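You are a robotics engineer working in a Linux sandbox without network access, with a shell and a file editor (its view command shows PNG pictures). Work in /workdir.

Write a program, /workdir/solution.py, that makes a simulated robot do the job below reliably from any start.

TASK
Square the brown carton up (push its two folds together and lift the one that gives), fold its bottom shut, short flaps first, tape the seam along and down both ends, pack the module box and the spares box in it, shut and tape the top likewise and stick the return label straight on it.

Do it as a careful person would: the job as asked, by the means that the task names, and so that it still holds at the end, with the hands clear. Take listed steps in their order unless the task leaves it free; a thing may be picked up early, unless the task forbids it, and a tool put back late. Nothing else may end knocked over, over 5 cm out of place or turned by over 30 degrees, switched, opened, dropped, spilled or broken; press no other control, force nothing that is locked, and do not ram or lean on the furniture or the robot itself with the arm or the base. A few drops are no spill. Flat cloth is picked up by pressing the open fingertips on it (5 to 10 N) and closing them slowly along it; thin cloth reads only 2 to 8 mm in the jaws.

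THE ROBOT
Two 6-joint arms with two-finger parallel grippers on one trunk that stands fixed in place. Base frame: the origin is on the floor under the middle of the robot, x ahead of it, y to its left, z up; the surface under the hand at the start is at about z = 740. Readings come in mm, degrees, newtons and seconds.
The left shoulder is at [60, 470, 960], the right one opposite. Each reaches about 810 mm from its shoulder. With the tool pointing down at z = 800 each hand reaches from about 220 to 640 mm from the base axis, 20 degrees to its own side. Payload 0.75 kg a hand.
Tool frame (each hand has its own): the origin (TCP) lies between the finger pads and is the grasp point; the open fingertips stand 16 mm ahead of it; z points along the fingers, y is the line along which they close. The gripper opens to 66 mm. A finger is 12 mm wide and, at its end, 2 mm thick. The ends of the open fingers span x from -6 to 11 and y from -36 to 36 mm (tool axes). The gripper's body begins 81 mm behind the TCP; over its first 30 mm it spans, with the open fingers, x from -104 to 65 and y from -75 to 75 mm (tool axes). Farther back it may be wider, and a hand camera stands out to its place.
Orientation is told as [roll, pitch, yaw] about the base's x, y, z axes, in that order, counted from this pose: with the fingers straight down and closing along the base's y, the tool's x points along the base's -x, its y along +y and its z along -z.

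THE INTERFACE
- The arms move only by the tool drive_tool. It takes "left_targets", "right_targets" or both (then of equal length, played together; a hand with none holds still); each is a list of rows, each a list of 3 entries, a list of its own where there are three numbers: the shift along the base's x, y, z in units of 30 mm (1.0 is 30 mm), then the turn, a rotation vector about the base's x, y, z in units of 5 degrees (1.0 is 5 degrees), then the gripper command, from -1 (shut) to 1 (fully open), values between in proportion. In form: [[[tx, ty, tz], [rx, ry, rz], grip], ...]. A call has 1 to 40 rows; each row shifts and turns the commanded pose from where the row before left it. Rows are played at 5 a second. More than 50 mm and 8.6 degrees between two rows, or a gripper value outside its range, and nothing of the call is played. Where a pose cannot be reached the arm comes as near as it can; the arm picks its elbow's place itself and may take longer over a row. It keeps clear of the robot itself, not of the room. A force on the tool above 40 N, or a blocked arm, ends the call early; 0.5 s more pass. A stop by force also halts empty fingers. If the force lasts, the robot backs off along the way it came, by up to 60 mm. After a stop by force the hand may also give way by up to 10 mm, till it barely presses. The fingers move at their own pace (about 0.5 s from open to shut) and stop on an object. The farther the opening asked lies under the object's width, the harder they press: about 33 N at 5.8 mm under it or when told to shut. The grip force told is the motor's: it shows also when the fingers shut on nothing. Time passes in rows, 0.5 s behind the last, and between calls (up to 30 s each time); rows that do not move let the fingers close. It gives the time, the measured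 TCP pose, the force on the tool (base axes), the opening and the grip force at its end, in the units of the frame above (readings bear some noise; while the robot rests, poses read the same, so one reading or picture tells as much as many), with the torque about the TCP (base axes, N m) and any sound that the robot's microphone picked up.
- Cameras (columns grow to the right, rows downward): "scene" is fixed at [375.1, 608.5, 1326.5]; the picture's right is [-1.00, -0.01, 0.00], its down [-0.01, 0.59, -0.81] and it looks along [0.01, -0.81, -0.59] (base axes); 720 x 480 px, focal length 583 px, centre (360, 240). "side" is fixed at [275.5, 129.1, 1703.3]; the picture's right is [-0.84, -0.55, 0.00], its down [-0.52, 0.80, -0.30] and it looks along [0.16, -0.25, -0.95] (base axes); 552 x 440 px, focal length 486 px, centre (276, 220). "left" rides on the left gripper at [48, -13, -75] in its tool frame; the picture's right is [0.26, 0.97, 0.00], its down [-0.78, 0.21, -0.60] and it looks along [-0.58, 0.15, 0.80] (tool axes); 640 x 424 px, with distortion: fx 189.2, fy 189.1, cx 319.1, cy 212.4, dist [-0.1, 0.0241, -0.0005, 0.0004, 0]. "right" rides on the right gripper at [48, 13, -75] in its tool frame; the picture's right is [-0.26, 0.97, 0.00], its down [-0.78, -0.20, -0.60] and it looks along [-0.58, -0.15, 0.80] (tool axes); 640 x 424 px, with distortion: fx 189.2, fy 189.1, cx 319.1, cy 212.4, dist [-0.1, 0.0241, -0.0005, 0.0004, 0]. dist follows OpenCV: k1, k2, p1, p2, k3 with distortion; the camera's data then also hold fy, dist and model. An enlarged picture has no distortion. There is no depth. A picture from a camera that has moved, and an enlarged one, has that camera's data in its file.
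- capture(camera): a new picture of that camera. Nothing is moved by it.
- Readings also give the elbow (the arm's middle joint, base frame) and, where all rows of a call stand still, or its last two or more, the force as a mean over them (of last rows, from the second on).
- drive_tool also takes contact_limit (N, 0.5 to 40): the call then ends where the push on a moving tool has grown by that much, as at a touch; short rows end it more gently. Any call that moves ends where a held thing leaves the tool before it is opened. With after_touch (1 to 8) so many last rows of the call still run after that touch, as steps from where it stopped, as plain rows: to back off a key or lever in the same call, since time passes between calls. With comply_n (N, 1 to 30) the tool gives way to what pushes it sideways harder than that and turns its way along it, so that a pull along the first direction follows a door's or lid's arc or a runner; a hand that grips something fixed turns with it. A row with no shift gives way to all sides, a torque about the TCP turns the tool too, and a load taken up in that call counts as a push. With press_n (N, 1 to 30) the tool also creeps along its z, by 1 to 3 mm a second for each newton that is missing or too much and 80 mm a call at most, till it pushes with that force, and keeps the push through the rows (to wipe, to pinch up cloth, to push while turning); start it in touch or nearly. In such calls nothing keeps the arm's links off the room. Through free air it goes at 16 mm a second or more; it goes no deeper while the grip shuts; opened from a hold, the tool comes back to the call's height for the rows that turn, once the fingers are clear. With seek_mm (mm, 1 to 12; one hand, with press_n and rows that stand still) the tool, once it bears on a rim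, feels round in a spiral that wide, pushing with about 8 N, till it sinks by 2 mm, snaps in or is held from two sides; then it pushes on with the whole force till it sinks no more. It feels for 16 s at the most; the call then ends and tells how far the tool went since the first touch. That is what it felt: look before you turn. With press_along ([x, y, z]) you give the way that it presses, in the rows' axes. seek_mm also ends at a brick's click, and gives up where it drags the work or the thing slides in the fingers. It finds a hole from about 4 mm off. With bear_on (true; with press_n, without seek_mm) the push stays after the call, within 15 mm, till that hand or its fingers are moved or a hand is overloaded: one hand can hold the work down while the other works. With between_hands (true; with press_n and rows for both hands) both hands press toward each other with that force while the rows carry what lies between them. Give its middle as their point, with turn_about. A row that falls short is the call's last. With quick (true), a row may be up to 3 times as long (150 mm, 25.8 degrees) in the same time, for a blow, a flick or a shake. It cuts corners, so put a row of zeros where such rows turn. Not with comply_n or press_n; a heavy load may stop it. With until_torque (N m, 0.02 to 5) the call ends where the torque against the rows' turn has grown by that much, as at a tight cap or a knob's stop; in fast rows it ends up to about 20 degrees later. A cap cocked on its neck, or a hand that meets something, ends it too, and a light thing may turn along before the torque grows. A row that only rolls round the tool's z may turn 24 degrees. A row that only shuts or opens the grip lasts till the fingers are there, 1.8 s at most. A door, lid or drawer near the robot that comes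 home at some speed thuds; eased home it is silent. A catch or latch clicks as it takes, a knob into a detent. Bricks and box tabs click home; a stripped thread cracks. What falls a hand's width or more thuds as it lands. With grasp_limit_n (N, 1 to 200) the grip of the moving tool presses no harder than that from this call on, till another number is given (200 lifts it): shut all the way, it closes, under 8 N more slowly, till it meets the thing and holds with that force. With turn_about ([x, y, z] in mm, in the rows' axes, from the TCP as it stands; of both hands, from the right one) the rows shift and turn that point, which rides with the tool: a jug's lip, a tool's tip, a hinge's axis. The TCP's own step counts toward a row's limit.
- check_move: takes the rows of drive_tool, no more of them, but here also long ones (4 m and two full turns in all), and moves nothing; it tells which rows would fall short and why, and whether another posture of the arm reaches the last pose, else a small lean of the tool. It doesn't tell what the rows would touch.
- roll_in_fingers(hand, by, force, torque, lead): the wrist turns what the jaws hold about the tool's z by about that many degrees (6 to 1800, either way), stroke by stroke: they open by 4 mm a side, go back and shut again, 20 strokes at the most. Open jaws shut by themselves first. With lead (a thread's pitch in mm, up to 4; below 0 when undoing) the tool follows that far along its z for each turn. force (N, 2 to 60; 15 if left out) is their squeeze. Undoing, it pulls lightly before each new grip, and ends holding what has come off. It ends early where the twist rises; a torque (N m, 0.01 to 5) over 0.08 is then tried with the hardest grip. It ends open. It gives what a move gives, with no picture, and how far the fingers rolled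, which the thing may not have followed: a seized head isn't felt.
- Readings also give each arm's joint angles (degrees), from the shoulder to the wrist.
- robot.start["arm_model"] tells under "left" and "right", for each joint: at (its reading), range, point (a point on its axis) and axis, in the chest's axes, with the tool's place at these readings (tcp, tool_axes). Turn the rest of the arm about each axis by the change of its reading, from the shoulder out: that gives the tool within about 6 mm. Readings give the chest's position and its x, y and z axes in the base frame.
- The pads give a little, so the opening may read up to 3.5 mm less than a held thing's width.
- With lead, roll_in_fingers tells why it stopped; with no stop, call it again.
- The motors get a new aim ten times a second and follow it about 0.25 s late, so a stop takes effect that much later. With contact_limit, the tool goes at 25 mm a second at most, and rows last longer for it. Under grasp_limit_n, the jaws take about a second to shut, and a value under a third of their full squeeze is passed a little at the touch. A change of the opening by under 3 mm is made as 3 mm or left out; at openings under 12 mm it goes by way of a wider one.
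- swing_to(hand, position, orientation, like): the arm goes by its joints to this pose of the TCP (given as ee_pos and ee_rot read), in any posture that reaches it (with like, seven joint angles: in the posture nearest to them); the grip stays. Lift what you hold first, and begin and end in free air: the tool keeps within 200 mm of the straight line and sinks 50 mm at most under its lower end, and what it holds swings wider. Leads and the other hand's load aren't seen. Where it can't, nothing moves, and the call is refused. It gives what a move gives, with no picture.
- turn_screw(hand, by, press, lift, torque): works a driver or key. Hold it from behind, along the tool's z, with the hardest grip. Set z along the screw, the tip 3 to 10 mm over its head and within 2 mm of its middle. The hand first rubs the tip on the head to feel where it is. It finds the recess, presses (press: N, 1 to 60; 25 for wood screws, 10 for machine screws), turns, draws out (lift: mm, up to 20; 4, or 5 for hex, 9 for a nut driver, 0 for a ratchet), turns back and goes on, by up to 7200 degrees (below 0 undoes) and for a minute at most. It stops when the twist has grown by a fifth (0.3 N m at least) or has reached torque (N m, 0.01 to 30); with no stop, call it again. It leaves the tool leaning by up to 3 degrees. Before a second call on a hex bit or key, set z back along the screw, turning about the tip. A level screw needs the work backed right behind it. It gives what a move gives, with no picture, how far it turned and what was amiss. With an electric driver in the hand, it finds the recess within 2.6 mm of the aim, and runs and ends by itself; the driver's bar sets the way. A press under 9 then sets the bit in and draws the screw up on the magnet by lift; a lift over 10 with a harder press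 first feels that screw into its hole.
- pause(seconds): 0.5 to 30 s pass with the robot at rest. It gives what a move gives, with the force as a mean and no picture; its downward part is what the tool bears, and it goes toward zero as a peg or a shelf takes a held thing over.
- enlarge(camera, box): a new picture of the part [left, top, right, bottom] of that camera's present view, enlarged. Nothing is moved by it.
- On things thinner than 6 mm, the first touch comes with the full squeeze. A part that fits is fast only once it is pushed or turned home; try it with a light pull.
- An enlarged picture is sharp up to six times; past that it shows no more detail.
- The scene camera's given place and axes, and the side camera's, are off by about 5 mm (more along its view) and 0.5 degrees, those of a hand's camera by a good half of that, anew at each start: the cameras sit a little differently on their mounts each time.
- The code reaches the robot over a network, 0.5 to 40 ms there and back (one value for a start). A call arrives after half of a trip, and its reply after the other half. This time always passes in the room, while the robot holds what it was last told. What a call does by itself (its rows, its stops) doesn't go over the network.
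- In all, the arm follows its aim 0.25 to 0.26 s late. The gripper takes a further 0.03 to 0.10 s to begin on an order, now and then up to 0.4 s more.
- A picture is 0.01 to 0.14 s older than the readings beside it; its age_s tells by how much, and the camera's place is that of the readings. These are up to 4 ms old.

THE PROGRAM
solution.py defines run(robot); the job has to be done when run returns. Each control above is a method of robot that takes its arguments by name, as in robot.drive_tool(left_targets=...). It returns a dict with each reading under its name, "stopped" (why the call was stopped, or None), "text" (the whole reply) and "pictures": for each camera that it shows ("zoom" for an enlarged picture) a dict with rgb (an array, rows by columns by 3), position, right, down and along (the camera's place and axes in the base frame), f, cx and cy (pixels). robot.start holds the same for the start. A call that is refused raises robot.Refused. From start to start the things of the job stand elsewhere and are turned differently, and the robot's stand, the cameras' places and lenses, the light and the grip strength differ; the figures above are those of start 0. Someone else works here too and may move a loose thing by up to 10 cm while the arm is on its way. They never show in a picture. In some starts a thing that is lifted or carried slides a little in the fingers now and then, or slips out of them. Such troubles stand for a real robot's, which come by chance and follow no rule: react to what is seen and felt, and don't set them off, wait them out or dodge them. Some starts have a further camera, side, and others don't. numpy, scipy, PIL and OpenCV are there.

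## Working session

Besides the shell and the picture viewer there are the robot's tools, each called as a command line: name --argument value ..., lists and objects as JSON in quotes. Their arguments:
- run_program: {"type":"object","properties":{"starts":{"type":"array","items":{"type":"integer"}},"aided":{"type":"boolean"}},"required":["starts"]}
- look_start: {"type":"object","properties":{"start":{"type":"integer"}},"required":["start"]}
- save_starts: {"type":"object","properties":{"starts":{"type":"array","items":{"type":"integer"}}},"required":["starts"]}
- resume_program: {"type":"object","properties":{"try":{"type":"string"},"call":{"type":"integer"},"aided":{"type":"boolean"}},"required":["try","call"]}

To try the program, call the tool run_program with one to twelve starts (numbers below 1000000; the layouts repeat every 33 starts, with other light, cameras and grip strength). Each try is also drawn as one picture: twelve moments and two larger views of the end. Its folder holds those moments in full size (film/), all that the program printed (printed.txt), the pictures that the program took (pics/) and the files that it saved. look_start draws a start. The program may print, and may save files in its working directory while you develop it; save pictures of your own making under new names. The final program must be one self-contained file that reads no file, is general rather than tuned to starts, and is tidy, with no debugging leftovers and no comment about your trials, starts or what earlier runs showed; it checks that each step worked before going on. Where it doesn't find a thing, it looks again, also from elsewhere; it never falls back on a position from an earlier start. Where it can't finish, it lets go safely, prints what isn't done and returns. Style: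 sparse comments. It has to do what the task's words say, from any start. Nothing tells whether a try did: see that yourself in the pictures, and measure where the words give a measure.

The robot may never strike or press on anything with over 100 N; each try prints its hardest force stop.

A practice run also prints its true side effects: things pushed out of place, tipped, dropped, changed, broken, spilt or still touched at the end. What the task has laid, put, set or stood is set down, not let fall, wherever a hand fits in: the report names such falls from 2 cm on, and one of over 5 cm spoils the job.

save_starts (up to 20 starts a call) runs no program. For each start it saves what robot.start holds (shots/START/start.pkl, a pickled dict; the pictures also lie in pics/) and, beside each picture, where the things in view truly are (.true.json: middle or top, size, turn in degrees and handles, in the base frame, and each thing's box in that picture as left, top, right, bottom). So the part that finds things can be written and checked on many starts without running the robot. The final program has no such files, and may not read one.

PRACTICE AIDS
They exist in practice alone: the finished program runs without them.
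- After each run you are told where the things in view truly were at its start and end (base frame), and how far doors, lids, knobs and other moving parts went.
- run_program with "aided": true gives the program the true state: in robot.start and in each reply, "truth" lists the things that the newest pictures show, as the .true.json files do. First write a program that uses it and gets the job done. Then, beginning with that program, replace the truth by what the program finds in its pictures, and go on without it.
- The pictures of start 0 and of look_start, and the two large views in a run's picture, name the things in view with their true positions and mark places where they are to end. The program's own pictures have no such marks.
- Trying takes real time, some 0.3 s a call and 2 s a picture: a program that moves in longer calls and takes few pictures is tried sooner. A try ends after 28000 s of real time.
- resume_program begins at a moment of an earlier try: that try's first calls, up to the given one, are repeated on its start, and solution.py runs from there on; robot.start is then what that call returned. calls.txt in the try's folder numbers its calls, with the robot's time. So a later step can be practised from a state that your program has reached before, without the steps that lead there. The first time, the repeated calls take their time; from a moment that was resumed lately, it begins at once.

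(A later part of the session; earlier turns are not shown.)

```bash
cd /workdir; cat src/ways.py src/plan.py src/know.py
```

```text
# ---------------------------------------------------------------- the ways of the hands

def bearing(h, p): return np.degrees(np.arctan2(*(A(p)[:2] - SHOULDER[h][:2])[::-1]))
def spare(ways): return min(ease(h, way)[0] for h, way in ways.items())


def easiest(h, ways, enough=12, room=None):
    best = -999, None
    for way in ways:
        score = ease(h, way)[0]
        if room and score > best[0]:
            score = min(score, room(hand_cloud(way)).min() - 5)
        best = max(best, (score, way), key=lambda pair: pair[0])
        if best[0] > enough:
            break
    return best[1]


def dragging(C0, C1, room):
    """Two fingertips press on the flat carton and slide it from C0 to C1."""
    path, ways = [blend(C0, C1, s) for s in np.linspace(0, 1, 7)], {}
    for h, points in (('left', ([-45, -20, 12], [-82, -95, 11])), ('right', ([175, 0, 13], [175, 70, 12]))):
        tools = [tool(p, bearing(h, at(path[3], p)) - yaw_of(path[3]) + aside, tilt)
                 for p in points for aside in (0, 25, -25) for tilt in (15, 30, 42)]
        ways[h] = easiest(h, ([up(C0 @ T, 70)] + [C @ T for C in path] + [up(C1 @ T, 60)] for T in tools), 12, room)
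    return ways


def at_left_fold(C, x, z, tilt=30): return C @ tool([x, 0, z], 0, tilt, 90)
def at_right_fold(C, x, z, tilt=35): return C @ tool([x, 0, z], 180, tilt, -90)
def right_fold(a): return A([100 + 140 * cd(a), 0, 3.5 + 140 * sd(a)])


def lifting(C, a, above=0):
    """The fingertips in the groove of the right fold, with the walls at the angle a."""
    x, _, z = right_fold(a) + 2 * A([cd(a / 2), 0, sd(a / 2)])
    return at_right_fold(C, x, z + above, np.interp(a, [0, 40, 80, 120], [35, 50, 50, 35]))


def squaring(C):
    left = (-120, 90), (-110, 0), (-100, 0, 46), (-115, 8, 46), (-125, 40, 40), (-210, 190, 30)
    return {'left': [at_left_fold(C, *p) for p in left],
            'right': [at_right_fold(C, 260, 90), at_right_fold(C, 250, 0)] + [lifting(C, a) for a in (0, 40, 80, 120, 135)]}


def standing(tube, station):
    """The right hand pinches the upper wall of the lying tube and stands the tube on end; also the tube's poses."""
    M, E, a = tube.middle(), up(place(station), 120), tube.x[3]
    tipped = M @ tf([0, -73, -120], rx(-8)) @ tf([0, 73, 120])
    path = [up(blend(tipped, E, s), np.interp(s, [0, 0.3, 0.7, 1], [20, 55, 45, 15])) for s in np.linspace(0, 1, 11)] + [E]

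    def pinch(depth, askew=0):
        return tf([70 * cd(a), 70 * sd(a) + 1.75, 120], rx(-askew)) @ tf([0, askew, 16 - depth], DOWN)

    way = [up(M @ pinch(-20, 18), 60), M @ pinch(-12, 18), M @ pinch(50, 18)] + [T @ pinch(88) for T in [tipped, *path, up(E, 105)]]
    return easiest('right', ([T @ tf(R=rz(roll)) for T in way] for roll in (0, 180))), path


def lookouts(h, p, far):
    """Poses from which that hand's camera sees p, from its own side."""
    return ([eye(p, far, bearing(h, p) + aside, tilt)] for tilt in (40, 30, 50) for aside in (0, -15, 15, -30, 30))


DIAGONAL = unit([89.4, -59.4, 0])


def fork(M, h, tilt, out=0.0):
    """Half open fingers astride one of the two upright edges on the carton's DIAGONAL."""
    head = 45 + 90 * SIGN[h]
    return M @ tool(SIGN[h] * A([103.5, -73.5, 0]) + (20 - out - 6 * abs(cd(tilt))) * rz(head)[:, 0], head, tilt, 180)


def flipping(x0, x1, sense):
    """Both hands turn the carton over about its diagonal, from the place x0 to x1; also the carton's poses."""
    swerve = wrap(x1[2] - x0[2] + 67.2, 180)

    def pose(s, z):
        x = A(x0[:2]) + s * (A(x1[:2]) - x0[:2])
        return tf([*x, BENCH + z], rz(x0[2] + s * swerve) @ rv(sense * 180 * s * DIAGONAL)), 90 - 35 * cd(180 * s)

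    over = [pose(s, np.interp(s, [0, 0.15, 0.7, 1], [167, 220, 220, 160])) for s in np.linspace(0, 1, 19)]
    path = [pose(0, 97), pose(0, 147), *over, pose(1, 90), pose(1, 70)]
    first, last = path[0][0], path[-1][0]
    return {h: [up(fork(first, h, 55, 45), 60), fork(first, h, 55, 35)] + [fork(M, h, tilt) for M, tilt in path]
            + [fork(last, h, 125, 35), up(fork(last, h, 125, 35), 100)] for h in HANDS}, [M for M, _ in path]


def on_flap(U, side, a, x, tilt=0, roll=0, r=45):
    """Fingers astride a long flap that is folded in by a."""
    return U @ tf([0, 71.75 * side, 0], rx(side * a)) @ tool([x, 0, r], 0, tilt, roll)


def over_flap(a, r):
    """How far inward and up from its crease a fingertip lies on a flap that is folded in by a."""
    return r * sd(a) - 3.5 * cd(a), r * cd(a) + 3.5 * sd(a)


def short_left(U, a):
    i, z = over_flap(a, np.interp(a, [60, 105], [55, 38]))
    return U @ tool([i - 103.75, -38, z - 4], 0, np.interp(a, [0, 90], [35, 42]), 90)


def short_right(U, a):
    i, z = over_flap(a, 55)
    return U @ tf([68.75 - i, -3, z + 12], axes(-EZ, -EX))


def on_both_short(U): return U @ tf([0, -3, -14], axes(-EZ, -EX))


def long_right(U, a):
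    i, z = over_flap(a, np.interp(a, [30, 90], [58, 42]))
    return U @ tool([10, i - 71.75 - np.interp(a, [-30, 0, 30], [18, 7, 2]), z], 150, 25, 180)


def long_left(U, a):
    """Open fingers: one folds the left long flap, and at the end the other lies on the right one."""
    i, z = over_flap(a, np.interp(a, [30, 90], [58, 38.5]))
    return U @ tool([-55, 38.75 - i, z + 2], 0, 40, 0)


def carrying(thing, P, Q, high, turn, tilt):
    """Take a box at P from above and set it down at Q."""
    G = tf(R=rz(turn)) @ tool([-15 + 1.3 * tilt, 0, thing.size[2] - 16], 0, tilt)
    return [up(P @ G, 75), P @ G, up(P @ G, BENCH + high - P[2, 3]), up(Q @ G, BENCH + high - Q[2, 3]), Q @ G]


GUN_GRIP = tf([-44, -17, 26], ry(-43) @ rz(180) @ DOWN)
TAPE_PASS = (150, 0, 25), (116, -45, 35), (116, 14, 30), (0, 14, 0), (-112, 14, -45), (-116, -60, -58), (-140, -60, -30), (-140, 50, -25)


def reaching_gun(G):
    grips = [G @ tf(GUN_GRIP[:3, 3], rz(askew) @ GUN_GRIP[:3, :3]) for askew in (0, 3, -3, 6, -6)]
    return easiest('right', ([up(T, 55) @ tf(R=ry(pitch)), up(T, 28), T] for pitch in (8, 0) for T in grips), 5)


def rolling(U, x, z, lean):
    """The gun's pose with its roller at x, z in the plane of the seam."""
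    R = rz(180) @ ry(-lean) @ np.column_stack([-EZ, -EX, EY])
    return U @ tf([x, 0, z], R) @ tf(-ROLLER - [0, 0, 29])


def on_label(P, y, z, hold, tilt=68): return P @ tool([0, y, z], 90 + hold[0], tilt, hold[1])
def label_place(U): return U @ tf([0, -33, 1.75], rz(-90))
def laying(Q, a, hold): return on_label(Q, 50 - 85 * cd(a), 85 * sd(a) + 1, hold, 62 + a / 5)


def peeling(P, hold):
    return [on_label(P, y, z, hold) for y, z in ((-100, 60), (-70, 8), (-35, 0), (-36, 12), (-45, 50), (-100, 110))]


def label_hold(P):
    """How the left hand best takes the label at P: how far askew, and which finger on top."""
    holds = [(askew, roll) for askew in (0, -10, -20, 10) for roll in (90, -90)]
    return max(holds, key=lambda hold: min(ease('left', peeling(P, hold))[0], 6))

# ---------------------------------------------------------------- planning

def footprint(*clouds, below=55):
    """A map of what these clouds of points sweep, low over the bench."""
    out = np.zeros(GRID.shape[:2], np.float32)
    for P in clouds:
        P = P[P[:, 2] < BENCH + below, :2]
        if len(P):
            cv2.fillConvexPoly(out, cv2.convexHull(np.rint((P - GRID[0, 0]) / CELL).astype(np.int32)[:, ::-1].copy()), below)
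    return out


def places(xs, ys, yaws): return np.stack(np.meshgrid(xs, ys, yaws), -1).reshape(-1, 3).astype(float)


def spread_out(X, P):
    """The points P of a thing's own frame, at each of the places X."""
    c, s = cd(X[:, 2:]), sd(X[:, 2:])
    return np.dstack([X[:, :1] + c * P[:, 0] - s * P[:, 1], X[:, 1:2] + s * P[:, 0] + c * P[:, 1], 0 * c + P[:, 2] + BENCH])


def low(P, below):
    """The lowest of these points in each square centimetre."""
    P = P[np.argsort(P[:, 2])]
    P = P[P[:, 2] < below]
    return P[np.unique((P[:, :2] / 10).round(), axis=0, return_index=True)[1]]


def tube_cloud(tube, path):
    P = at(inv(tube.middle()), cloud(tube.faces(tube.x), 30))
    return np.vstack([at(M, P) for M in path])


def plan_squaring(flat, boxes, room, front, station, slack=0):
    """Where to square the carton up, and the clouds of points that this sweeps."""
    C0, slab, core = flat.pose(), cloud(flat.local, 15), cloud(block([69.5, 0, 6], [315, 218, 1]), 15)
    tubes = [Tube('lying', [0, 0, 0], a) for a in (45, 90, 135)]
    hands = [low(hand_cloud(way), 130) for way in squaring(np.eye(4)).values()]
    parts = hands + [low(np.vstack([slab] + [cloud(t.faces(t.x), 20) - BENCH * EZ for t in tubes]), 130)]
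    X = np.vstack([flat.x, places(np.arange(280, 500, 15), np.arange(-230, 91, 15), np.arange(-125, -34, 7.5))])
    edge = np.minimum(spread_out(X, A([[-110, 0, 0], [255, 0, 0]]))[..., 0].min(1) - 30, X[:, 0] + 70 * cd(X[:, 2]) - 95)
    X = X[edge > front - slack]
    clear = A([room(P).min() for x in np.array_split(X, 40) for P in spread_out(x, np.vstack(parts))])
    X, clear = X[clear >= 10 - slack], clear[clear >= 10 - slack]
    cost = norm(X[:, :2] - flat.x[:2]) + 2 * np.abs(X[:, 2] - flat.x[2])
    cost += (80 + 30 * slack) * (cost > 0) - 14 * clear.clip(0, 25)
    for thing in boxes:
        P = np.vstack(parts)
        cost += 150 * (Room(0 * GRID[..., 0], [thing])(spread_out(X, P[P[:, 2] < 55])).min(1) < 15)
    touching = room(at(C0, core)) == 0
    for x in X[np.argsort(cost)]:
        C, tube = place(x), Tube('lying', x, 80)
        stages = [blend(C0, C, s) for s in np.linspace(0, 1, 9)]
        if (room(A([at(T, core) for T in stages])) == 0)[:, ~touching].any() or spare(squaring(C)) < 8 - slack:
            continue
        way, path = standing(tube, station)
        carried = tube_cloud(tube, path)
        if min(ease('right', way)[0] - 8, room(carried).min() - 10, room(hand_cloud(way, 66)).min() - 10) < -slack:
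            continue
        ways = {} if (x == flat.x).all() else dragging(C0, C, room)
        if all(ease(h, way)[0] > 3 and room(hand_cloud(way)).min() >= 5 for h, way in ways.items()):
            return x, [*map(hand_cloud, ways.values()), np.vstack([at(T, slab) for T in stages]), carried] + [at(C, P) for P in parts]


def plan_flip(tube, room, front):
    """Where to land the carton when it is turned over, and which way round to turn it."""
    best = -999, None
    shape = at(inv(up(tube.pose(), 97)), cloud(tube.faces(tube.x), 30))
    X = places(np.arange(max(340, front + 120), 461, 20), np.arange(-170, -69, 20), tube.x[2] - 67 + A([-24, -12, 0, 12, 24]))
    for x in X[np.argsort(norm(X - tube.x[:3] - [-10, 40, -67]))]:
        for sense in (1, -1):
            ways, path = flipping(tube.x, x, sense)
            clear = min(room(np.vstack([at(M, shape) for M in path[-8:]])).min(),
                        *(room(hand_cloud(way[-5:], 40)).min() for way in ways.values()))
            if clear - 10 > best[0]:
                best = max(best, (min(spare(ways), clear - 10), (x, sense)), key=lambda pair: pair[0])
        if best[0] > 7:
            break
    if best[0] < 1:
        raise Trouble('there is no room to turn the carton over')
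    return best[1]


def flip_clouds(tube, x, sense):
    ways, path = flipping(tube.x, x, sense)
    shape = at(inv(up(tube.pose(), 97)), cloud(tube.faces(tube.x), 30))
    landed = Tube('upright', x)
    return [np.vstack([at(M, shape) for M in path] + [cloud(landed.faces(landed.x), 30)])] + [hand_cloud(way, 40) for way in ways.values()]


def plan_carry(h, thing, Q, room, P=None):
    """A way on which that hand brings the box from P to Q, and its pose there; or None."""
    P, shape = thing.pose() if P is None else P, cloud(thing.local, 20)
    for high in (75, 115, 205, 290):
        if room(A([at(tf([*T[:2, 3], BENCH + high], T[:3, :3]), shape) for T in dense([P, Q], 20)])).min() > 15:
            break
    ends = sorted((Q @ tf(R=rz(about)) for about in (0, 180)), key=lambda T: norm(turn_between(P, T)))
    for tilt in (0, 10, 20, 30):
        for end in ends:
            for turn in (0, 180):
                way = carrying(thing, P, end, high, turn, tilt)
                if ease(h, way)[0] > 4 and room(hand_cloud(way[:2], 66)).min() >= 5:
                    return way, end


def plan_parking(thing, room, keep_out, front, wanted=None):
    """A hand and a free place for the box; `wanted` is a further test of that place."""
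    shape = np.vstack([cloud(thing.local, 15), cloud(block([0, 0, 20], [30, 90, 10]), 15)])
    X = places(np.arange(front + 30, 600, 15), np.arange(-120, 451, 15), np.arange(0, 180, 22.5))
    P = spread_out(X, low(shape, 50))
    clear = np.minimum(room(P).min(1), Room(keep_out, [])(P).min(1))
    on_bench = spread_out(X, thing.local.reshape(-1, 3))[..., 0].min(1) > front - 10
    far = norm(X[:, :2] - SHOULDER['right'][:2])
    cost = (far.clip(540) if wanted else 0.3 * norm(X[:, :2] - thing.x[:2]) + 100 * (far > 575)) - 4 * clear
    order = np.argsort(cost)
    for x in X[order[((clear >= 15) & on_bench & (norm(X[:, :2] - SHOULDER['left'][:2]) < 660))[order]]][:150]:
        for h in HANDS:
            found = plan_carry(h, thing, place(x), room)
            if found and room(hand_cloud(found[0][3:], 66)).min() >= 10 and (not wanted or wanted(place(x))):
                return h, place(x)
    raise Trouble(f'there is no place for the {thing.name}')

# ---------------------------------------------------------------- keeping track of things

SURVEY = [(((400, 220), 400, -10, 10, 0), ((380, -200), 400, 20, 10, 0)),
          (((400, 120), 400, -40, 25, 80), ((400, -170), 400, 80, 30, 50)),
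          (((420, 100), 400, -10, 30, -70), ((400, -170), 380, 100, 35, -70)),
          (((400, -80), 400, -90, 30, -90), ((460, -480), 360, 0, 8, 0)),
          (((400, -120), 400, -80, 35, 0), ((450, -450), 380, -10, 25, 90)),
          (((400, -80), 380, -100, 40, 110), ((400, -300), 400, 100, 30, 150)),
          (((350, 20), 330, -50, 5, 90), ((400, -350), 380, 60, 35, 0))]


class Watcher(Arms):
    def __init__(self, robot):
        super().__init__(robot)
        self.carton, self.gun, self.feeder = flat_carton(), tape_gun(), label_feeder()
        self.boxes = [box('module box', 'pink', (160, 52, 30)), box('spares box', 'green', (95, 50, 32))]
        self.away = []

    def things(self, *without):
        return [t for t in (self.carton, *self.boxes, self.gun, self.feeder) if t not in [*without, *self.away]]

    def room(self, *without): return Room(self.unknown, self.things(*without))
    def looks(self): return [self.look(camera) for camera in (*HANDS, 'scene')]

    def tour(self, floor=None, higher=0):
        views = []
        for i, pair in enumerate(SURVEY):
            self.enter(floor, **{h: [eye([*p, BENCH + higher], *r)] for h, (p, *r) in zip(HANDS, pair)})
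            views += self.looks() if i in (1, 3) else [self.look(h) for h in HANDS]
        return views

    def survey(self):
        """Find all things, and from them what is amiss in the arms and cameras."""
        cameras, things = [self.left.camera, self.right.camera, self.scene], self.things()
        for higher in (0, 50):
            views = self.tour(920, higher)
            for camera in cameras:
                camera.balance([v.rgb for v in views if v.camera is camera])
            align(views, things[:4])
            for thing in things:
                thing.x, thing.match = spot(views, thing)
            if min(t.match for t in things) > 0.35:
                fit(views, things, cameras)
                if min(t.match for t in things) > 0.5:
                    break
        else:
            raise Trouble(f'the {min(things, key=lambda t: t.match).name} is not to be seen')
        for arm in self.arm.values():
            arm.calibrate()
        self.front, self.unknown = heights(views, things)
        self.station = A([np.clip(self.front + 170, 380, 430), -178, -46])

    def locate(self, thing, views, within=130):
        """Fit the thing to these views, from its last place and else from where it is spotted; tells if it was seen."""
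        old, results = thing.x, []
        for afresh in (False, True):
            if afresh:
                x, share = spot(views, thing, old, within)
                if share < 0.35:
                    break
                thing.x = np.r_[x[:2], old[2] + wrap(x[2] - old[2], thing.period), old[3:]]
            fit(views, [thing], others=self.things(thing))
            results.append((thing.support * thing.match, thing.match, thing.x))
            if thing.match > 0.8:
                break
        _, thing.match, x = max(results, key=lambda r: r[0])
        thing.x = x if thing.match > 0.5 else old
        return thing.match > 0.5

    def stand_by(self, thing, *hands):
        p = thing.faces(thing.x).mean((0, 1))
        self.enter(**{h: easiest(h, lookouts(h, p, 330)) for h in hands})

    def find(self, thing):
        self.stand_by(thing, *HANDS)
        if not self.locate(thing, self.looks()) and not self.locate(thing, self.tour(higher=70), 999):
            raise Trouble(f'the {thing.name} is not to be seen')

    def approach(self, thing, plan):
        """Go to the start of the ways that plan() gives, and from there plan again with a new look at the thing."""
        ways = plan()
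        for _ in range(4):
            self.enter(**ways)
            if not self.locate(thing, self.looks()):
                self.find(thing)
            ways = plan()
            if all(norm(way[0][:3, 3] - self.arm[h].goal[:3, 3]) < 25 and norm(turn_between(way[0], self.arm[h].goal)) < 14
                   for h, way in ways.items()):
                self.enter(0, **ways)
                return ways
        raise Trouble(f'the {thing.name} does not stay in one place')

    def in_hand(self, h, thing, grip, *cameras):
        """The thing's pose in the tool's frame, from the expected one."""
        views = [self.look(camera) for camera in (h, *cameras)]
        held = Held(thing, views[0].hand(), grip)
        fit(views, [held], others=self.things())
        return inv(held.hand) @ held.pose() if held.match > 0.5 else grip
```

```bash
cd /workdir; cat src/view.py src/shape.py src/see.py
```

```text
# ---------------------------------------------------------------- pictures

HUES = {'card': (0.23, 0.33), 'bench': (-0.25, 0.13), 'green': (-0.62, 0.40), 'tape': (0.42, 0.78),
        'pink': (0.42, -0.06), 'blue': (-0.45, -0.36), 'pale': (-0.17, -0.15), 'grey': (0.0, 0.02)}
COLOURS = [*HUES, 'dark', 'white']


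def colours(*names): return A([c in names for c in COLOURS], np.float32)


def chroma(rgb):
    x = np.log(rgb + 4.0)
    return x[..., :2] - x[..., 1:]


def sample(image, uv):
    uv = uv.astype(np.float32)
    parts = [cv2.remap(image[..., i:i + 4], uv, None, cv2.INTER_LINEAR) for i in range(0, image.shape[2], 4)]
    return np.dstack(parts)


class Camera:
    """`error` holds what is amiss in the joints that carry the camera, in the arm's foot and in the mount."""

    def __init__(self, name):
        self.name, self.error, self.gain = name, np.zeros(18), np.ones(3, np.float32)
        self.sigma = A([1, 0.7, 1, 3, 2.5, 4, 4, 2.5, 2.5, 0.25, 0.25, 0, 2, 2, 4, 0.3, 0.3, 0.3] if name in HANDS else
                       [0] * 12 + [3, 3, 7, 0.4, 0.4, 0.4])

    def balance(self, pictures):
        """Set the colours and the brightness by the bench."""
        rgb = np.concatenate([cv2.blur(p, (5, 5))[::4, ::4].reshape(-1, 3) for p in pictures]).astype(np.float32)
        rgb = rgb[rgb[:, 1] > 45]
        hue = HUES['bench']
        for reach in (0.2, 0.15, 0.1, 0.07):
            near = norm(chroma(rgb) - hue) < reach
            if near.sum() < 200:
                return
            hue = np.median(chroma(rgb[near]), axis=0)
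        red, blue = np.exp((HUES['bench'] - hue) * [1, -1])
        self.gain = A([red, 1, blue], np.float32) * 115 / np.median(rgb[near, 1]).astype(np.float32)


class View:
    """A picture, and where it was taken from."""

    def __init__(self, picture, camera, q=None, read=np.eye(4)):
        self.camera, self.q, self.rgb, self.sorted = camera, q, picture['rgb'], None
        self.f, self.c = A([picture['f'], picture.get('fy', picture['f'])]), A([picture['cx'], picture['cy']])
        self.dist = A(picture.get('dist', np.zeros(5)), float)
        R = Rotation.from_matrix(np.column_stack([picture[k] for k in ('right', 'down', 'along')])).as_matrix()
        self.mount = inv(read) @ tf(picture['position'], R)

    def hand(self, error=None):
        error = self.camera.error if error is None else error
        return np.eye(4) if self.q is None else foot(self.camera.name, error) @ fk(self.camera.name, self.q + error[:6])

    def pose(self, error=None):
        error = self.camera.error if error is None else error
        return self.hand(error) @ nudge(self.mount, error[12:])

    def project(self, X, T=None):
        T = self.pose() if T is None else T
        d = (np.asarray(X, float) - T[:3, 3]) @ T[:3, :3]
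        x = d[..., :2] / np.maximum(d[..., 2:], 1e-3)
        k1, k2, p1, p2, k3 = self.dist
        r2, a, b = np.minimum((x**2).sum(-1, keepdims=True), 9.0), x[..., :1], x[..., 1:]
        skew = np.concatenate([2 * p1 * a * b + p2 * (r2 + 2 * a * a), p1 * (r2 + 2 * b * b) + 2 * p2 * a * b], -1)
        return (x * (1 + r2 * (k1 + r2 * (k2 + r2 * k3))) + skew * (r2 < 9)) * self.f + self.c

    def image(self):
        """For each pixel, its share in each of COLOURS, and then its red, green and blue."""
        if self.sorted is None:
            rgb = cv2.GaussianBlur(self.rgb * self.camera.gain, (0, 0), 0.6)
            top, hue = rgb.max(-1, keepdims=True), chroma(rgb)
            fade = np.clip(top / (top + 12) / 0.89, 0.3, 1)
            d = np.dstack([((hue - fade * A(c, np.float32))**2).sum(-1) for c in HUES.values()])
            p = np.exp((d.min(-1, keepdims=True) - d) / 0.01)
            black = np.clip((46 - top) / 12, 0, 1)
            p = (1 - black) * p / p.sum(-1, keepdims=True) + black * np.eye(len(HUES))[-1]
            dark, white = np.clip((85 - top) / 20, 0, 1), np.clip((top - 120) / 25, 0, 1)
            pale, grey = p[..., -2:-1], p[..., -1:]
            self.sorted = np.dstack([p[..., :-2], pale * (1 - dark), grey * (1 - dark - white), (pale + grey) * dark,
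                                     grey * white, rgb]).astype(np.float32)
        return self.sorted

    def shows(self, X):
        """The colours seen at a grid of points."""
        return sample(self.image()[..., :-3], np.clip(self.project(X), -9, 9999))

# ---------------------------------------------------------------- shapes

CUBE = A([[x, y, z] for x in (-1, 1) for y in (-1, 1) for z in (-1, 1)], float)[
    [[0, 1, 3, 2], [4, 6, 7, 5], [0, 4, 5, 1], [2, 3, 7, 6], [0, 2, 6, 4], [1, 5, 7, 3]]]
TINTED = colours(*COLOURS[:7])
SURFACES = {'card': (colours('card', 'tape'), TINTED - colours('card', 'tape')),
            'pink': (colours('pink'), TINTED - colours('pink')),
            'green': (colours('green'), TINTED - colours('green')),
            'blue': (colours('blue'), TINTED - colours('blue', 'pale')),
            'tape': (colours('tape'), TINTED - colours('tape')),
            'dark': (colours('dark'), colours('bench')),
            'white': (colours('white', 'grey'), colours('dark', 'bench', 'card', 'tape')),
            'other': (colours(), colours())}
INSIDE, OUTSIDE = A(list(SURFACES.values())).transpose(1, 0, 2)


def block(centre, size): return CUBE * A(size) / 2 + centre


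def drum(centre, radius, z0, z1, n=20):
    a = np.arange(n + 1) * 360 / n
    low, high = (np.column_stack([centre[0] + radius * cd(a), centre[1] + radius * sd(a), 0 * a + z]) for z in (z0, z1))
    return A([[low[i], low[i + 1], high[i + 1], high[i]] for i in range(n)] +
             [[[*centre[:2], z1], *high[i:i + 3]] for i in range(0, n, 2)])


def rims(faces, gap):
    """Points along the edges of these faces."""
    ends = zip(faces.reshape(-1, 3), np.roll(faces, -1, 1).reshape(-1, 3))
    return np.vstack([np.linspace(a, b, int(norm(b - a) / gap) + 1, endpoint=False) for a, b in ends])


def cloud(faces, gap): return np.unique(rims(faces, gap).round(), axis=0)


def circle(centre, radius):
    a = np.arange(0, 360, 18)
    return np.column_stack([cd(a), sd(a)]) * radius + centre


def border(centre, size):
    corners = A([[-1, -1], [1, -1], [1, 1], [-1, 1], [-1, -1]]) * A(size) / 2 + centre
    return np.vstack([np.linspace(a, b, int(norm(b - a) * 16 / sum(size)) + 2, endpoint=False) for a, b in zip(corners, corners[1:])])


class Thing:
    """A thing on the bench at `x` (x, y, yaw). `parts` are its faces, `stencil` is how it looks from above."""

    def __init__(self, name, period, parts, stencil=(), level=17.0):
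        self.name, self.period, self.parts, self.stencil, self.level = name, period, parts, stencil, level
        self.x, self.sigma = None, A([15.0, 15, 8])
        self.kinds = np.concatenate([[list(SURFACES).index(kind)] * len(faces) for kind, faces in parts])
        self.local = np.concatenate([faces for _, faces in parts])

    def pose(self, x=None): return place(self.x if x is None else x)
    def faces(self, x): return at(self.pose(x), self.local)


def box(name, colour, size):
    size = A(size, float)
    thing = Thing(name, 180, [(colour, block([0, 0, size[2] / 2], size))],
                  [(colours(colour), border(0, size[:2] - 3)), (colours(colour, 'white', 'grey'), border(0, size[:2] - 30)),
                   (SURFACES[colour][1], border(0, size[:2] + 40))], size[2] * 0.7)
    thing.size = size
    return thing


ROLLER, ROLL, HANDLE = A([141.5, -51, 0]), A([35, 9, 0]), A([-89.5, -17.5, 0])


def tape_gun():
    mid = A([0, 0, 29])
    strip = block(mid, [105, 1, 48]) @ rz(-42).T + [112, -3, 0]
    plate = A([[[-45, -30, 2], [135, -58, 2], [60, 30, 2], [-45, 12, 2]]], float)
    return Thing('tape gun', 360,
                 [('blue', block(HANDLE + mid, [128, 19.5, 30])), ('tape', drum(ROLL, 53.8, 5, 53)), ('blue', drum(ROLL, 37, 52, 53.5)),
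                  ('other', drum(ROLLER, 12.5, 5, 53, 8)), ('other', strip), ('other', plate)],
                 [(colours('tape'), circle(ROLL[:2], 47)), (colours('blue'), circle(ROLL[:2], 22)),
                  (colours('blue'), border(HANDLE[:2], (110, 6))), (SURFACES['blue'][1], border(HANDLE[:2] - [15, 0], (135, 60)))], 45.0)


def label_feeder():
    return Thing('label feeder', 360, [('dark', block([0, 37, 37], [118, 108, 74])), ('white', block([0, 0, 75], [64.5, 101, 0.4]))],
                 [(colours('white', 'grey'), border(0, (52, 88))), (colours('dark'), border([0, 44], (96, 76))[10:]),
                  (TINTED, border([0, 20], (165, 185)))], 75.0)


def flat_carton():
    return Thing('carton', 180, [('card', block([69.5, 0, 6], [335, 238, 8]))],
                 [(colours('card'), border([70, 0], (315, 218))), (SURFACES['card'][1], border([70, 0], (360, 262)))], 10.0)


class Tube(Thing):
    """The opened carton. Behind its place, `x` has the angle of its walls, then how far the flaps at its
    free end are folded in: those at -y, +x, +y and -x."""

    def __init__(self, state, x, square=90.0, flaps=(0, 0, 0, 0), taped=False):
        self.name, self.state, self.period = 'carton', state, 180
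        self.x = A([*x[:3], square, *flaps], float)
        self.sigma = A([15, 15, 8, 0 if state == 'upright' or taped else 6] + [0 if state == 'lying' or taped else 10] * 4, float)
        self.kinds = np.zeros(72, int)
        size = A([207, 240 if state == 'lying' else 147])
        self.stencil, self.level = [(SURFACES['card'][0], border(0, size - 20)), (SURFACES['card'][1], border(0, size + 50))], 10.0

    def middle(self, x=None):
        x = self.x if x is None else x
        if self.state == 'lying':
            return place(x) @ tf([70 * cd(x[3]), 0, 3.5 + 70 * sd(x[3])], rx(90))
        return up(place(x), 120 if self.state == 'inverted' else 51.5)

    def rim(self): return up(self.middle(), 48)

    def faces(self, x):
        corners = A([[u * 100 + v * 70 * cd(x[3]), v * 70 * sd(x[3]), 0] for u, v in ((-1, -1), (1, -1), (1, 1), (-1, 1))])
        out, M = [], self.middle(x)
        for i, (p, q) in enumerate(zip(corners, np.roll(corners, -1, 0))):
            u, length, high = unit(q - p), norm(q - p), 44.5 if i % 2 else 48
            wall = M @ tf((p + q) / 2 + 1.75 * np.cross(u, EZ), np.column_stack([u, np.cross(EZ, u), EZ]))
            out.append(at(wall, block(0, [length + 2, 3.5, 2 * high])))
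            for s, a in ((1, x[4 + i]), (-1, 90 if self.state == 'upright' else 0)):
                out.append(at(wall @ tf([0, 0, s * high], rx(-s * a)), block([0, 0, s * (119 - high) / 2], [length - 4, 3.5, 119 - high])))
        return np.concatenate(out)


class Held(Thing):
    """A thing that rides with the tool; `x` is how it has slid in the fingers."""

    def __init__(self, thing, hand, in_hand):
        super().__init__(thing.name, thing.period, thing.parts)
        self.hand, self.in_hand, self.x, self.sigma = hand, in_hand, np.zeros(6), A([5, 1, 5, 1, 6, 1.0])

    def pose(self, x=None): return nudge(self.hand, self.x if x is None else x) @ self.in_hand


BODY = cloud(np.vstack([block([0, 0, -94], [36, 146, 32]), block([47.5, 0, -87.5], [35, 60, 45]),
                        block([-61, 0, -117.5], [86, 48, 45]), block([0, 0, -170], [60, 60, 120])]), 20)


def hand_cloud(way, opening=0.0):
    fingers = [[x, s * (opening / 2 + 2 + 0.445 * min(d, 70)), 16 - d] for d in range(0, 90, 14) for s in (-1, 1) for x in (-4 - d / 7, 9 + d / 10)]
    return np.vstack([at(T, np.vstack([BODY, fingers])) for T in dense(way, 25, 12)])


OUTLINE = hand_cloud([np.eye(4)], 66)

# ---------------------------------------------------------------- finding things

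CELL = 5.0
GRID = np.dstack(np.meshgrid(np.arange(100, 801, CELL), np.arange(-800, 701, CELL), indexing='ij'))


def level(z): return np.dstack([GRID, np.full(GRID.shape[:2], z)])


def cells(image, P):
    """The values of a map of the bench at these points."""
    i = np.clip(np.rint((P[..., :2] - GRID[0, 0]) / CELL), 0, A(GRID.shape[:2]) - 1).astype(int)
    return image[i[..., 0], i[..., 1]]


def spot(views, thing, near=None, within=150):
    """Match a thing's stencil with what the views show from above; returns its place and the share that matched."""
    shown = sum(v.shows(level(BENCH + thing.level)) for v in views)
    known = np.max([TINTED, colours('white')] + [c for c, _ in thing.stencil], axis=0)
    plan = shown / np.maximum(shown @ known, 0.7 + 0.1 * len(views))[..., None]
    maps = [(plan @ c).astype(np.float32) for c, _ in thing.stencil]
    likely = cv2.blur(maps[0], (21, 21))[::2, ::2] * (1 if near is None else norm(GRID[::2, ::2] - near[:2]) < within)
    P = GRID[::2, ::2][likely >= max(0.3 * likely.max(), 0.01)]
    best = A([0.0, 0, 0]), 0.0
    for yaw in np.arange(-180, thing.period - 180, 7.5) if len(P) else ():
        shares = [cells(m, P[:, None] + points @ rz(yaw)[:2, :2].T).mean(1) for m, (_, points) in zip(maps, thing.stencil)]
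        share = np.prod(shares, axis=0)**(1 / len(maps))
        if share.max() > best[1]:
            best = A([*P[share.argmax()], yaw]), share.max()
    return best


def first_hit(faces, eye, rays):
    """The nearest face that each ray meets (-1 for none), and how far along the ray."""
    n = np.cross(faces[:, 2] - faces[:, 0], faces[:, 3] - faces[:, 1])
    slope = rays @ n.T
    t = ((faces[:, 0] - eye) * n).sum(1) / np.where(np.abs(slope) < 1e-9, 1e-9, slope)
    hit = t > 0
    for i in range(4):
        m = np.cross(n, faces[:, (i + 1) % 4] - faces[:, i])
        hit &= ((eye - faces[:, i]) * m).sum(1) + t * (rays @ m.T) >= 0
    t = np.where(hit, t, np.inf)
    return np.where(hit.any(1), t.argmin(1), -1), t.min(1)


def on_edges(faces, edge, s):
    a, b = faces.reshape(-1, 3)[edge], np.roll(faces, -1, 1).reshape(-1, 3)[edge]
    return a + s[:, None] * (b - a)


def outline(view, T, faces, kinds):
    """Points where a face borders on another surface: edge, place along it, pixel and outward normal."""
    eye, side = T[:3, 3], (np.roll(faces, -1, 1) - faces).reshape(-1, 3)
    count = np.minimum(norm(side) * view.f[0] / np.maximum(norm(faces.reshape(-1, 3) + side / 2 - eye), 60) / 6 + 0.7, 30).astype(int)
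    edge = np.repeat(np.arange(len(side)), count)
    s = (np.arange(len(edge)) - np.repeat(np.cumsum(count) - count, count) + 0.5) / np.repeat(count, count)
    X = on_edges(faces, edge, s)
    uv = view.project(X, T)
    keep = ((X - eye) @ T[:3, 2] > 0.45 * norm(X - eye)) & (uv > 5).all(1) & (uv < A(view.rgb.shape[1::-1]) - 6).all(1)
    edge, s, X, uv = edge[keep], s[keep], X[keep], uv[keep]
    out = np.cross(side[edge], X - eye)
    out *= (0.02 / np.maximum(norm(out), 1e-9) * np.sign(((X - faces.mean(1)[edge // 4]) * out).sum(1)))[:, None]
    inner, outer = (first_hit(faces, eye, X - eye + k * out)[0] for k in (-1, 1))
    keep = (inner == edge // 4) & ((outer < 0) | (kinds[outer] != kinds[inner])) & INSIDE[kinds[inner]].any(1)
    along = view.project(X + 0.01 * side[edge], T) - uv
    normal = along[:, ::-1] * [1, -1] / np.maximum(norm(along), 1e-9)[:, None]
    normal *= np.sign(((view.project(X + out, T) - uv) * normal).sum(1))[:, None]
    return edge[keep], s[keep], uv[keep], normal[keep]


def find_edges(view, uv, normal, kinds, reach, w=3):
    """How far along each normal the edge lies in the picture, how clear it is, and whether the place is in plain view."""
    t = np.arange(-reach - w, reach + w + 1.0)
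    P, side = uv[:, None] + t[:, None] * normal[:, None], normal[:, None, ::-1] * [1, -1]
    line = sum(sample(view.image(), P + k * side) for k in (-1, 0, 1)) / 3
    own, other = (np.einsum('ijk,ik->ij', line[..., :-3], m[kinds]) for m in (INSIDE, OUTSIDE))
    n = len(t) - 2 * w
    score = sum(own[:, k:k + n] for k in range(w)) * sum(other[:, w + 1 + k:w + 1 + k + n] for k in range(w)) / w**2
    t, step = t[w:-w], norm(line[:, w + 1:w + 1 + n, -3:] - line[:, w - 1:w - 1 + n, -3:])**2
    best = (score * np.exp(-0.2 * (t / reach)**2)).argmax(1)
    step *= np.abs(np.arange(n) - best[:, None]) <= 2
    return (step * t).sum(1) / np.maximum(step.sum(1), 1e-6), score[np.arange(len(uv)), best], (own + other).mean(1) > 0.7


def jacobian(f, x):
    r = f(x)
    return r, np.column_stack([(f(x + 0.01 * e) - r) / 0.01 for e in np.eye(len(x))])


def fit(views, things, cameras=(), reaches=(16, 10, 6, 4, 3), others=()):
    """Move the things, and correct the cameras, till the outlines lie on the edges in the pictures."""
    x = np.concatenate([t.x for t in things] + [c.error for c in cameras])
    prior = np.concatenate([t.x for t in things] + [0 * c.error for c in cameras])
    sigma = np.concatenate([t.sigma for t in [*things, *cameras]])
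    cuts, free = np.cumsum([len(t.sigma) for t in [*things, *cameras]])[:-1], sigma > 0
    kinds = np.concatenate([t.kinds for t in [*things, *others]])
    owner = np.concatenate([[i] * len(t.kinds) for i, t in enumerate([*things, *others])])

    def scene(values):
        x[free] = values
        parts = np.split(x, cuts)
        errors = dict(zip(cameras, parts[len(things):]))
        return (np.concatenate([t.faces(p) for t, p in zip(things, parts)] + [t.faces(t.x) for t in others]),
                [v.pose(errors.get(v.camera)) for v in views])

    def misses(values):
        faces, poses = scene(values)
        return np.concatenate([((v.project(on_edges(faces, edge, s), T) - uv) * normal).sum(1)
                               for v, T, (edge, s, uv, normal, _) in zip(views, poses, found)])

    now = x[free]
    for reach in reaches:
        faces, poses = scene(now)
        found, absent = [], []
        for v, T in zip(views, poses):
            edge, s, uv, normal = outline(v, T, faces, kinds)
            off, score, plain = find_edges(v, uv, normal, kinds[edge // 4], reach) if len(uv) else (s, s, s > 0)
            absent += list(owner[edge // 4][plain & (score <= 0.25)])
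            keep = (score > 0.25) & (owner[edge // 4] < len(things))
            found.append([a[keep] for a in (edge, s, uv + off[:, None] * normal, normal, score)])
        score = np.concatenate([f[4] for f in found])
        r, J = jacobian(misses, now)
        step = 0 * now
        for c in np.geomspace(reach, max(0.8, reach / 6), 8):
            weight = score / (1 + ((r + J @ step) / c)**2)**2 / max(1.5, reach / 3)**2
            H = (J.T * weight) @ J + np.diag(sigma[free]**-2.0)
            step = -np.linalg.solve(H, (J.T * weight) @ r + (now - prior[free]) / sigma[free]**2)
        now = now + step
    x[free] = now
    doubt = np.zeros(len(x))
    doubt[free] = np.sqrt(np.diag(np.linalg.inv(H)))
    good = owner[np.concatenate([f[0] for f in found]) // 4][np.abs(r + J @ step) < 2]
    fit.r = r + J @ step; fit.found = found; fit.H = H
    for i, (thing, part, spread) in enumerate(zip(things, np.split(x, cuts), np.split(doubt, cuts))):
        thing.x, thing.doubt, thing.support = part, spread, int((good == i).sum())
        thing.match = thing.support / (thing.support + absent.count(i) + 5)
    for camera, part in zip(cameras, np.split(x, cuts)[len(things):]):
        camera.error = part


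def align(views, things):
    """A first correction of the cameras, from where each picture by itself shows the things."""
    cameras = list(dict.fromkeys(v.camera for v in views))
    seen = []
    for v in views:
        for i, thing in enumerate(things):
            x, share = spot([v], thing)
            if share > 0.72:
                X = at(place(x), [*thing.stencil[0][1].mean(0), thing.level])
                seen.append((v, i, v.project(X), X))
    start = A([np.median([X for _, k, _, X in seen if k == i] or [np.zeros(3)], axis=0) for i in range(len(things))])
    sigma = np.concatenate([np.tile([60, 60, 1], len(things))] + [c.sigma + 1e-6 for c in cameras])

    def misses(u):
        x = u * sigma
        errors, places = dict(zip(cameras, x[start.size:].reshape(len(cameras), -1))), start + x[:start.size].reshape(-1, 3)
        return np.concatenate([(v.project(places[i], v.pose(errors[v.camera])) - uv) * 150 / v.f for v, i, uv, _ in seen])

    if len(seen) < 8:
        return
    u = np.zeros(len(sigma))
    for c in (30, 20, 10, 6, 4, 4):
        r, J = jacobian(misses, u)
        weight = np.repeat(1 / (1 + (norm(r.reshape(-1, 2)) / c)**2)**2, 2) / 4
        u -= np.linalg.solve((J.T * weight) @ J + np.eye(len(u)), (J.T * weight) @ r + u)
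    align.seen, align.r = seen, norm(r.reshape(-1, 2))
    for camera, error in zip(cameras, (u * sigma)[start.size:].reshape(len(cameras), -1)):
        camera.error = error


def heights(views, things):
    """The bench's front edge, and how high whatever else may stand: space is free where bench shows through it."""
    Z = A([1, 15, 30, 45, 65, 90, 120, 160, 210, 280.0])
    free = np.zeros((len(Z), *GRID.shape[:2]), bool)
    for v in views:
        clear, T = (v.image()[..., :-3] @ colours('bench') > 0.7).astype(np.uint8), v.pose()
        for face in np.concatenate([t.faces(t.x) for t in things]):
            if ((face - T[:3, 3]) @ T[:3, 2] > 0.4 * norm(face - T[:3, 3])).all():
                rim = v.project(rims(face[None], 20), T).round().astype(np.int32)
                cv2.polylines(cv2.fillPoly(clear, [rim], 1), [rim], True, 1, 9)
        clear = cv2.erode(clear, np.ones((5, 5))).astype(np.float32)[..., None]
        for i, z in enumerate(Z):
            free[i] |= sample(clear, np.clip(v.project(level(BENCH + z), T), -9, 9999))[..., 0] > 0.9
    free[-1] = True
    x, y = GRID[:, 0, 0], GRID[0, :, 1]
    bench = cv2.morphologyEx(free[0].astype(np.uint8), cv2.MORPH_OPEN, np.ones((7, 7)))
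    front = np.median(x[bench[:, np.abs(y + 100) < 300].argmax(0)])
    right = y[bench[np.abs(x - front - 150) < 100].argmax(1)].max()
    return front, (Z[free.argmax(0)] - 1) * (GRID > [front + 20, right + 30]).all(-1)


class Room:
    """How far points keep from what stands on the bench, up to 30 mm."""

    def __init__(self, unknown, things):
        relief = np.where(unknown > 0, unknown + BENCH, 0).astype(np.float32)
        for face in (face for t in things for face in t.faces(t.x)):
            cover = np.zeros_like(relief)
            cv2.fillConvexPoly(cover, ((face[:, :2] - GRID[0, 0]) / CELL * 16).astype(np.int32)[:, ::-1].copy(), face[:, 2].max(), shift=4)
            relief = np.maximum(relief, cover)
        self.reliefs = np.dstack([cv2.dilate(relief, cv2.getStructuringElement(cv2.MORPH_ELLIPSE, (n, n))) for n in range(1, 13, 2)])
        self.wide = cv2.dilate(relief, cv2.getStructuringElement(cv2.MORPH_ELLIPSE, (17, 17))).clip(
            np.where(GRID[..., 0] < TRUNK[0] + 10, TRUNK[1] - 10, BENCH + 35))

    def floor(self, P): return cells(self.wide, P) + 20

    def __call__(self, P):
        return np.maximum(P[..., 2:] - cells(self.reliefs, P), CELL * np.arange(6)).min(-1).clip(0, 30)
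```

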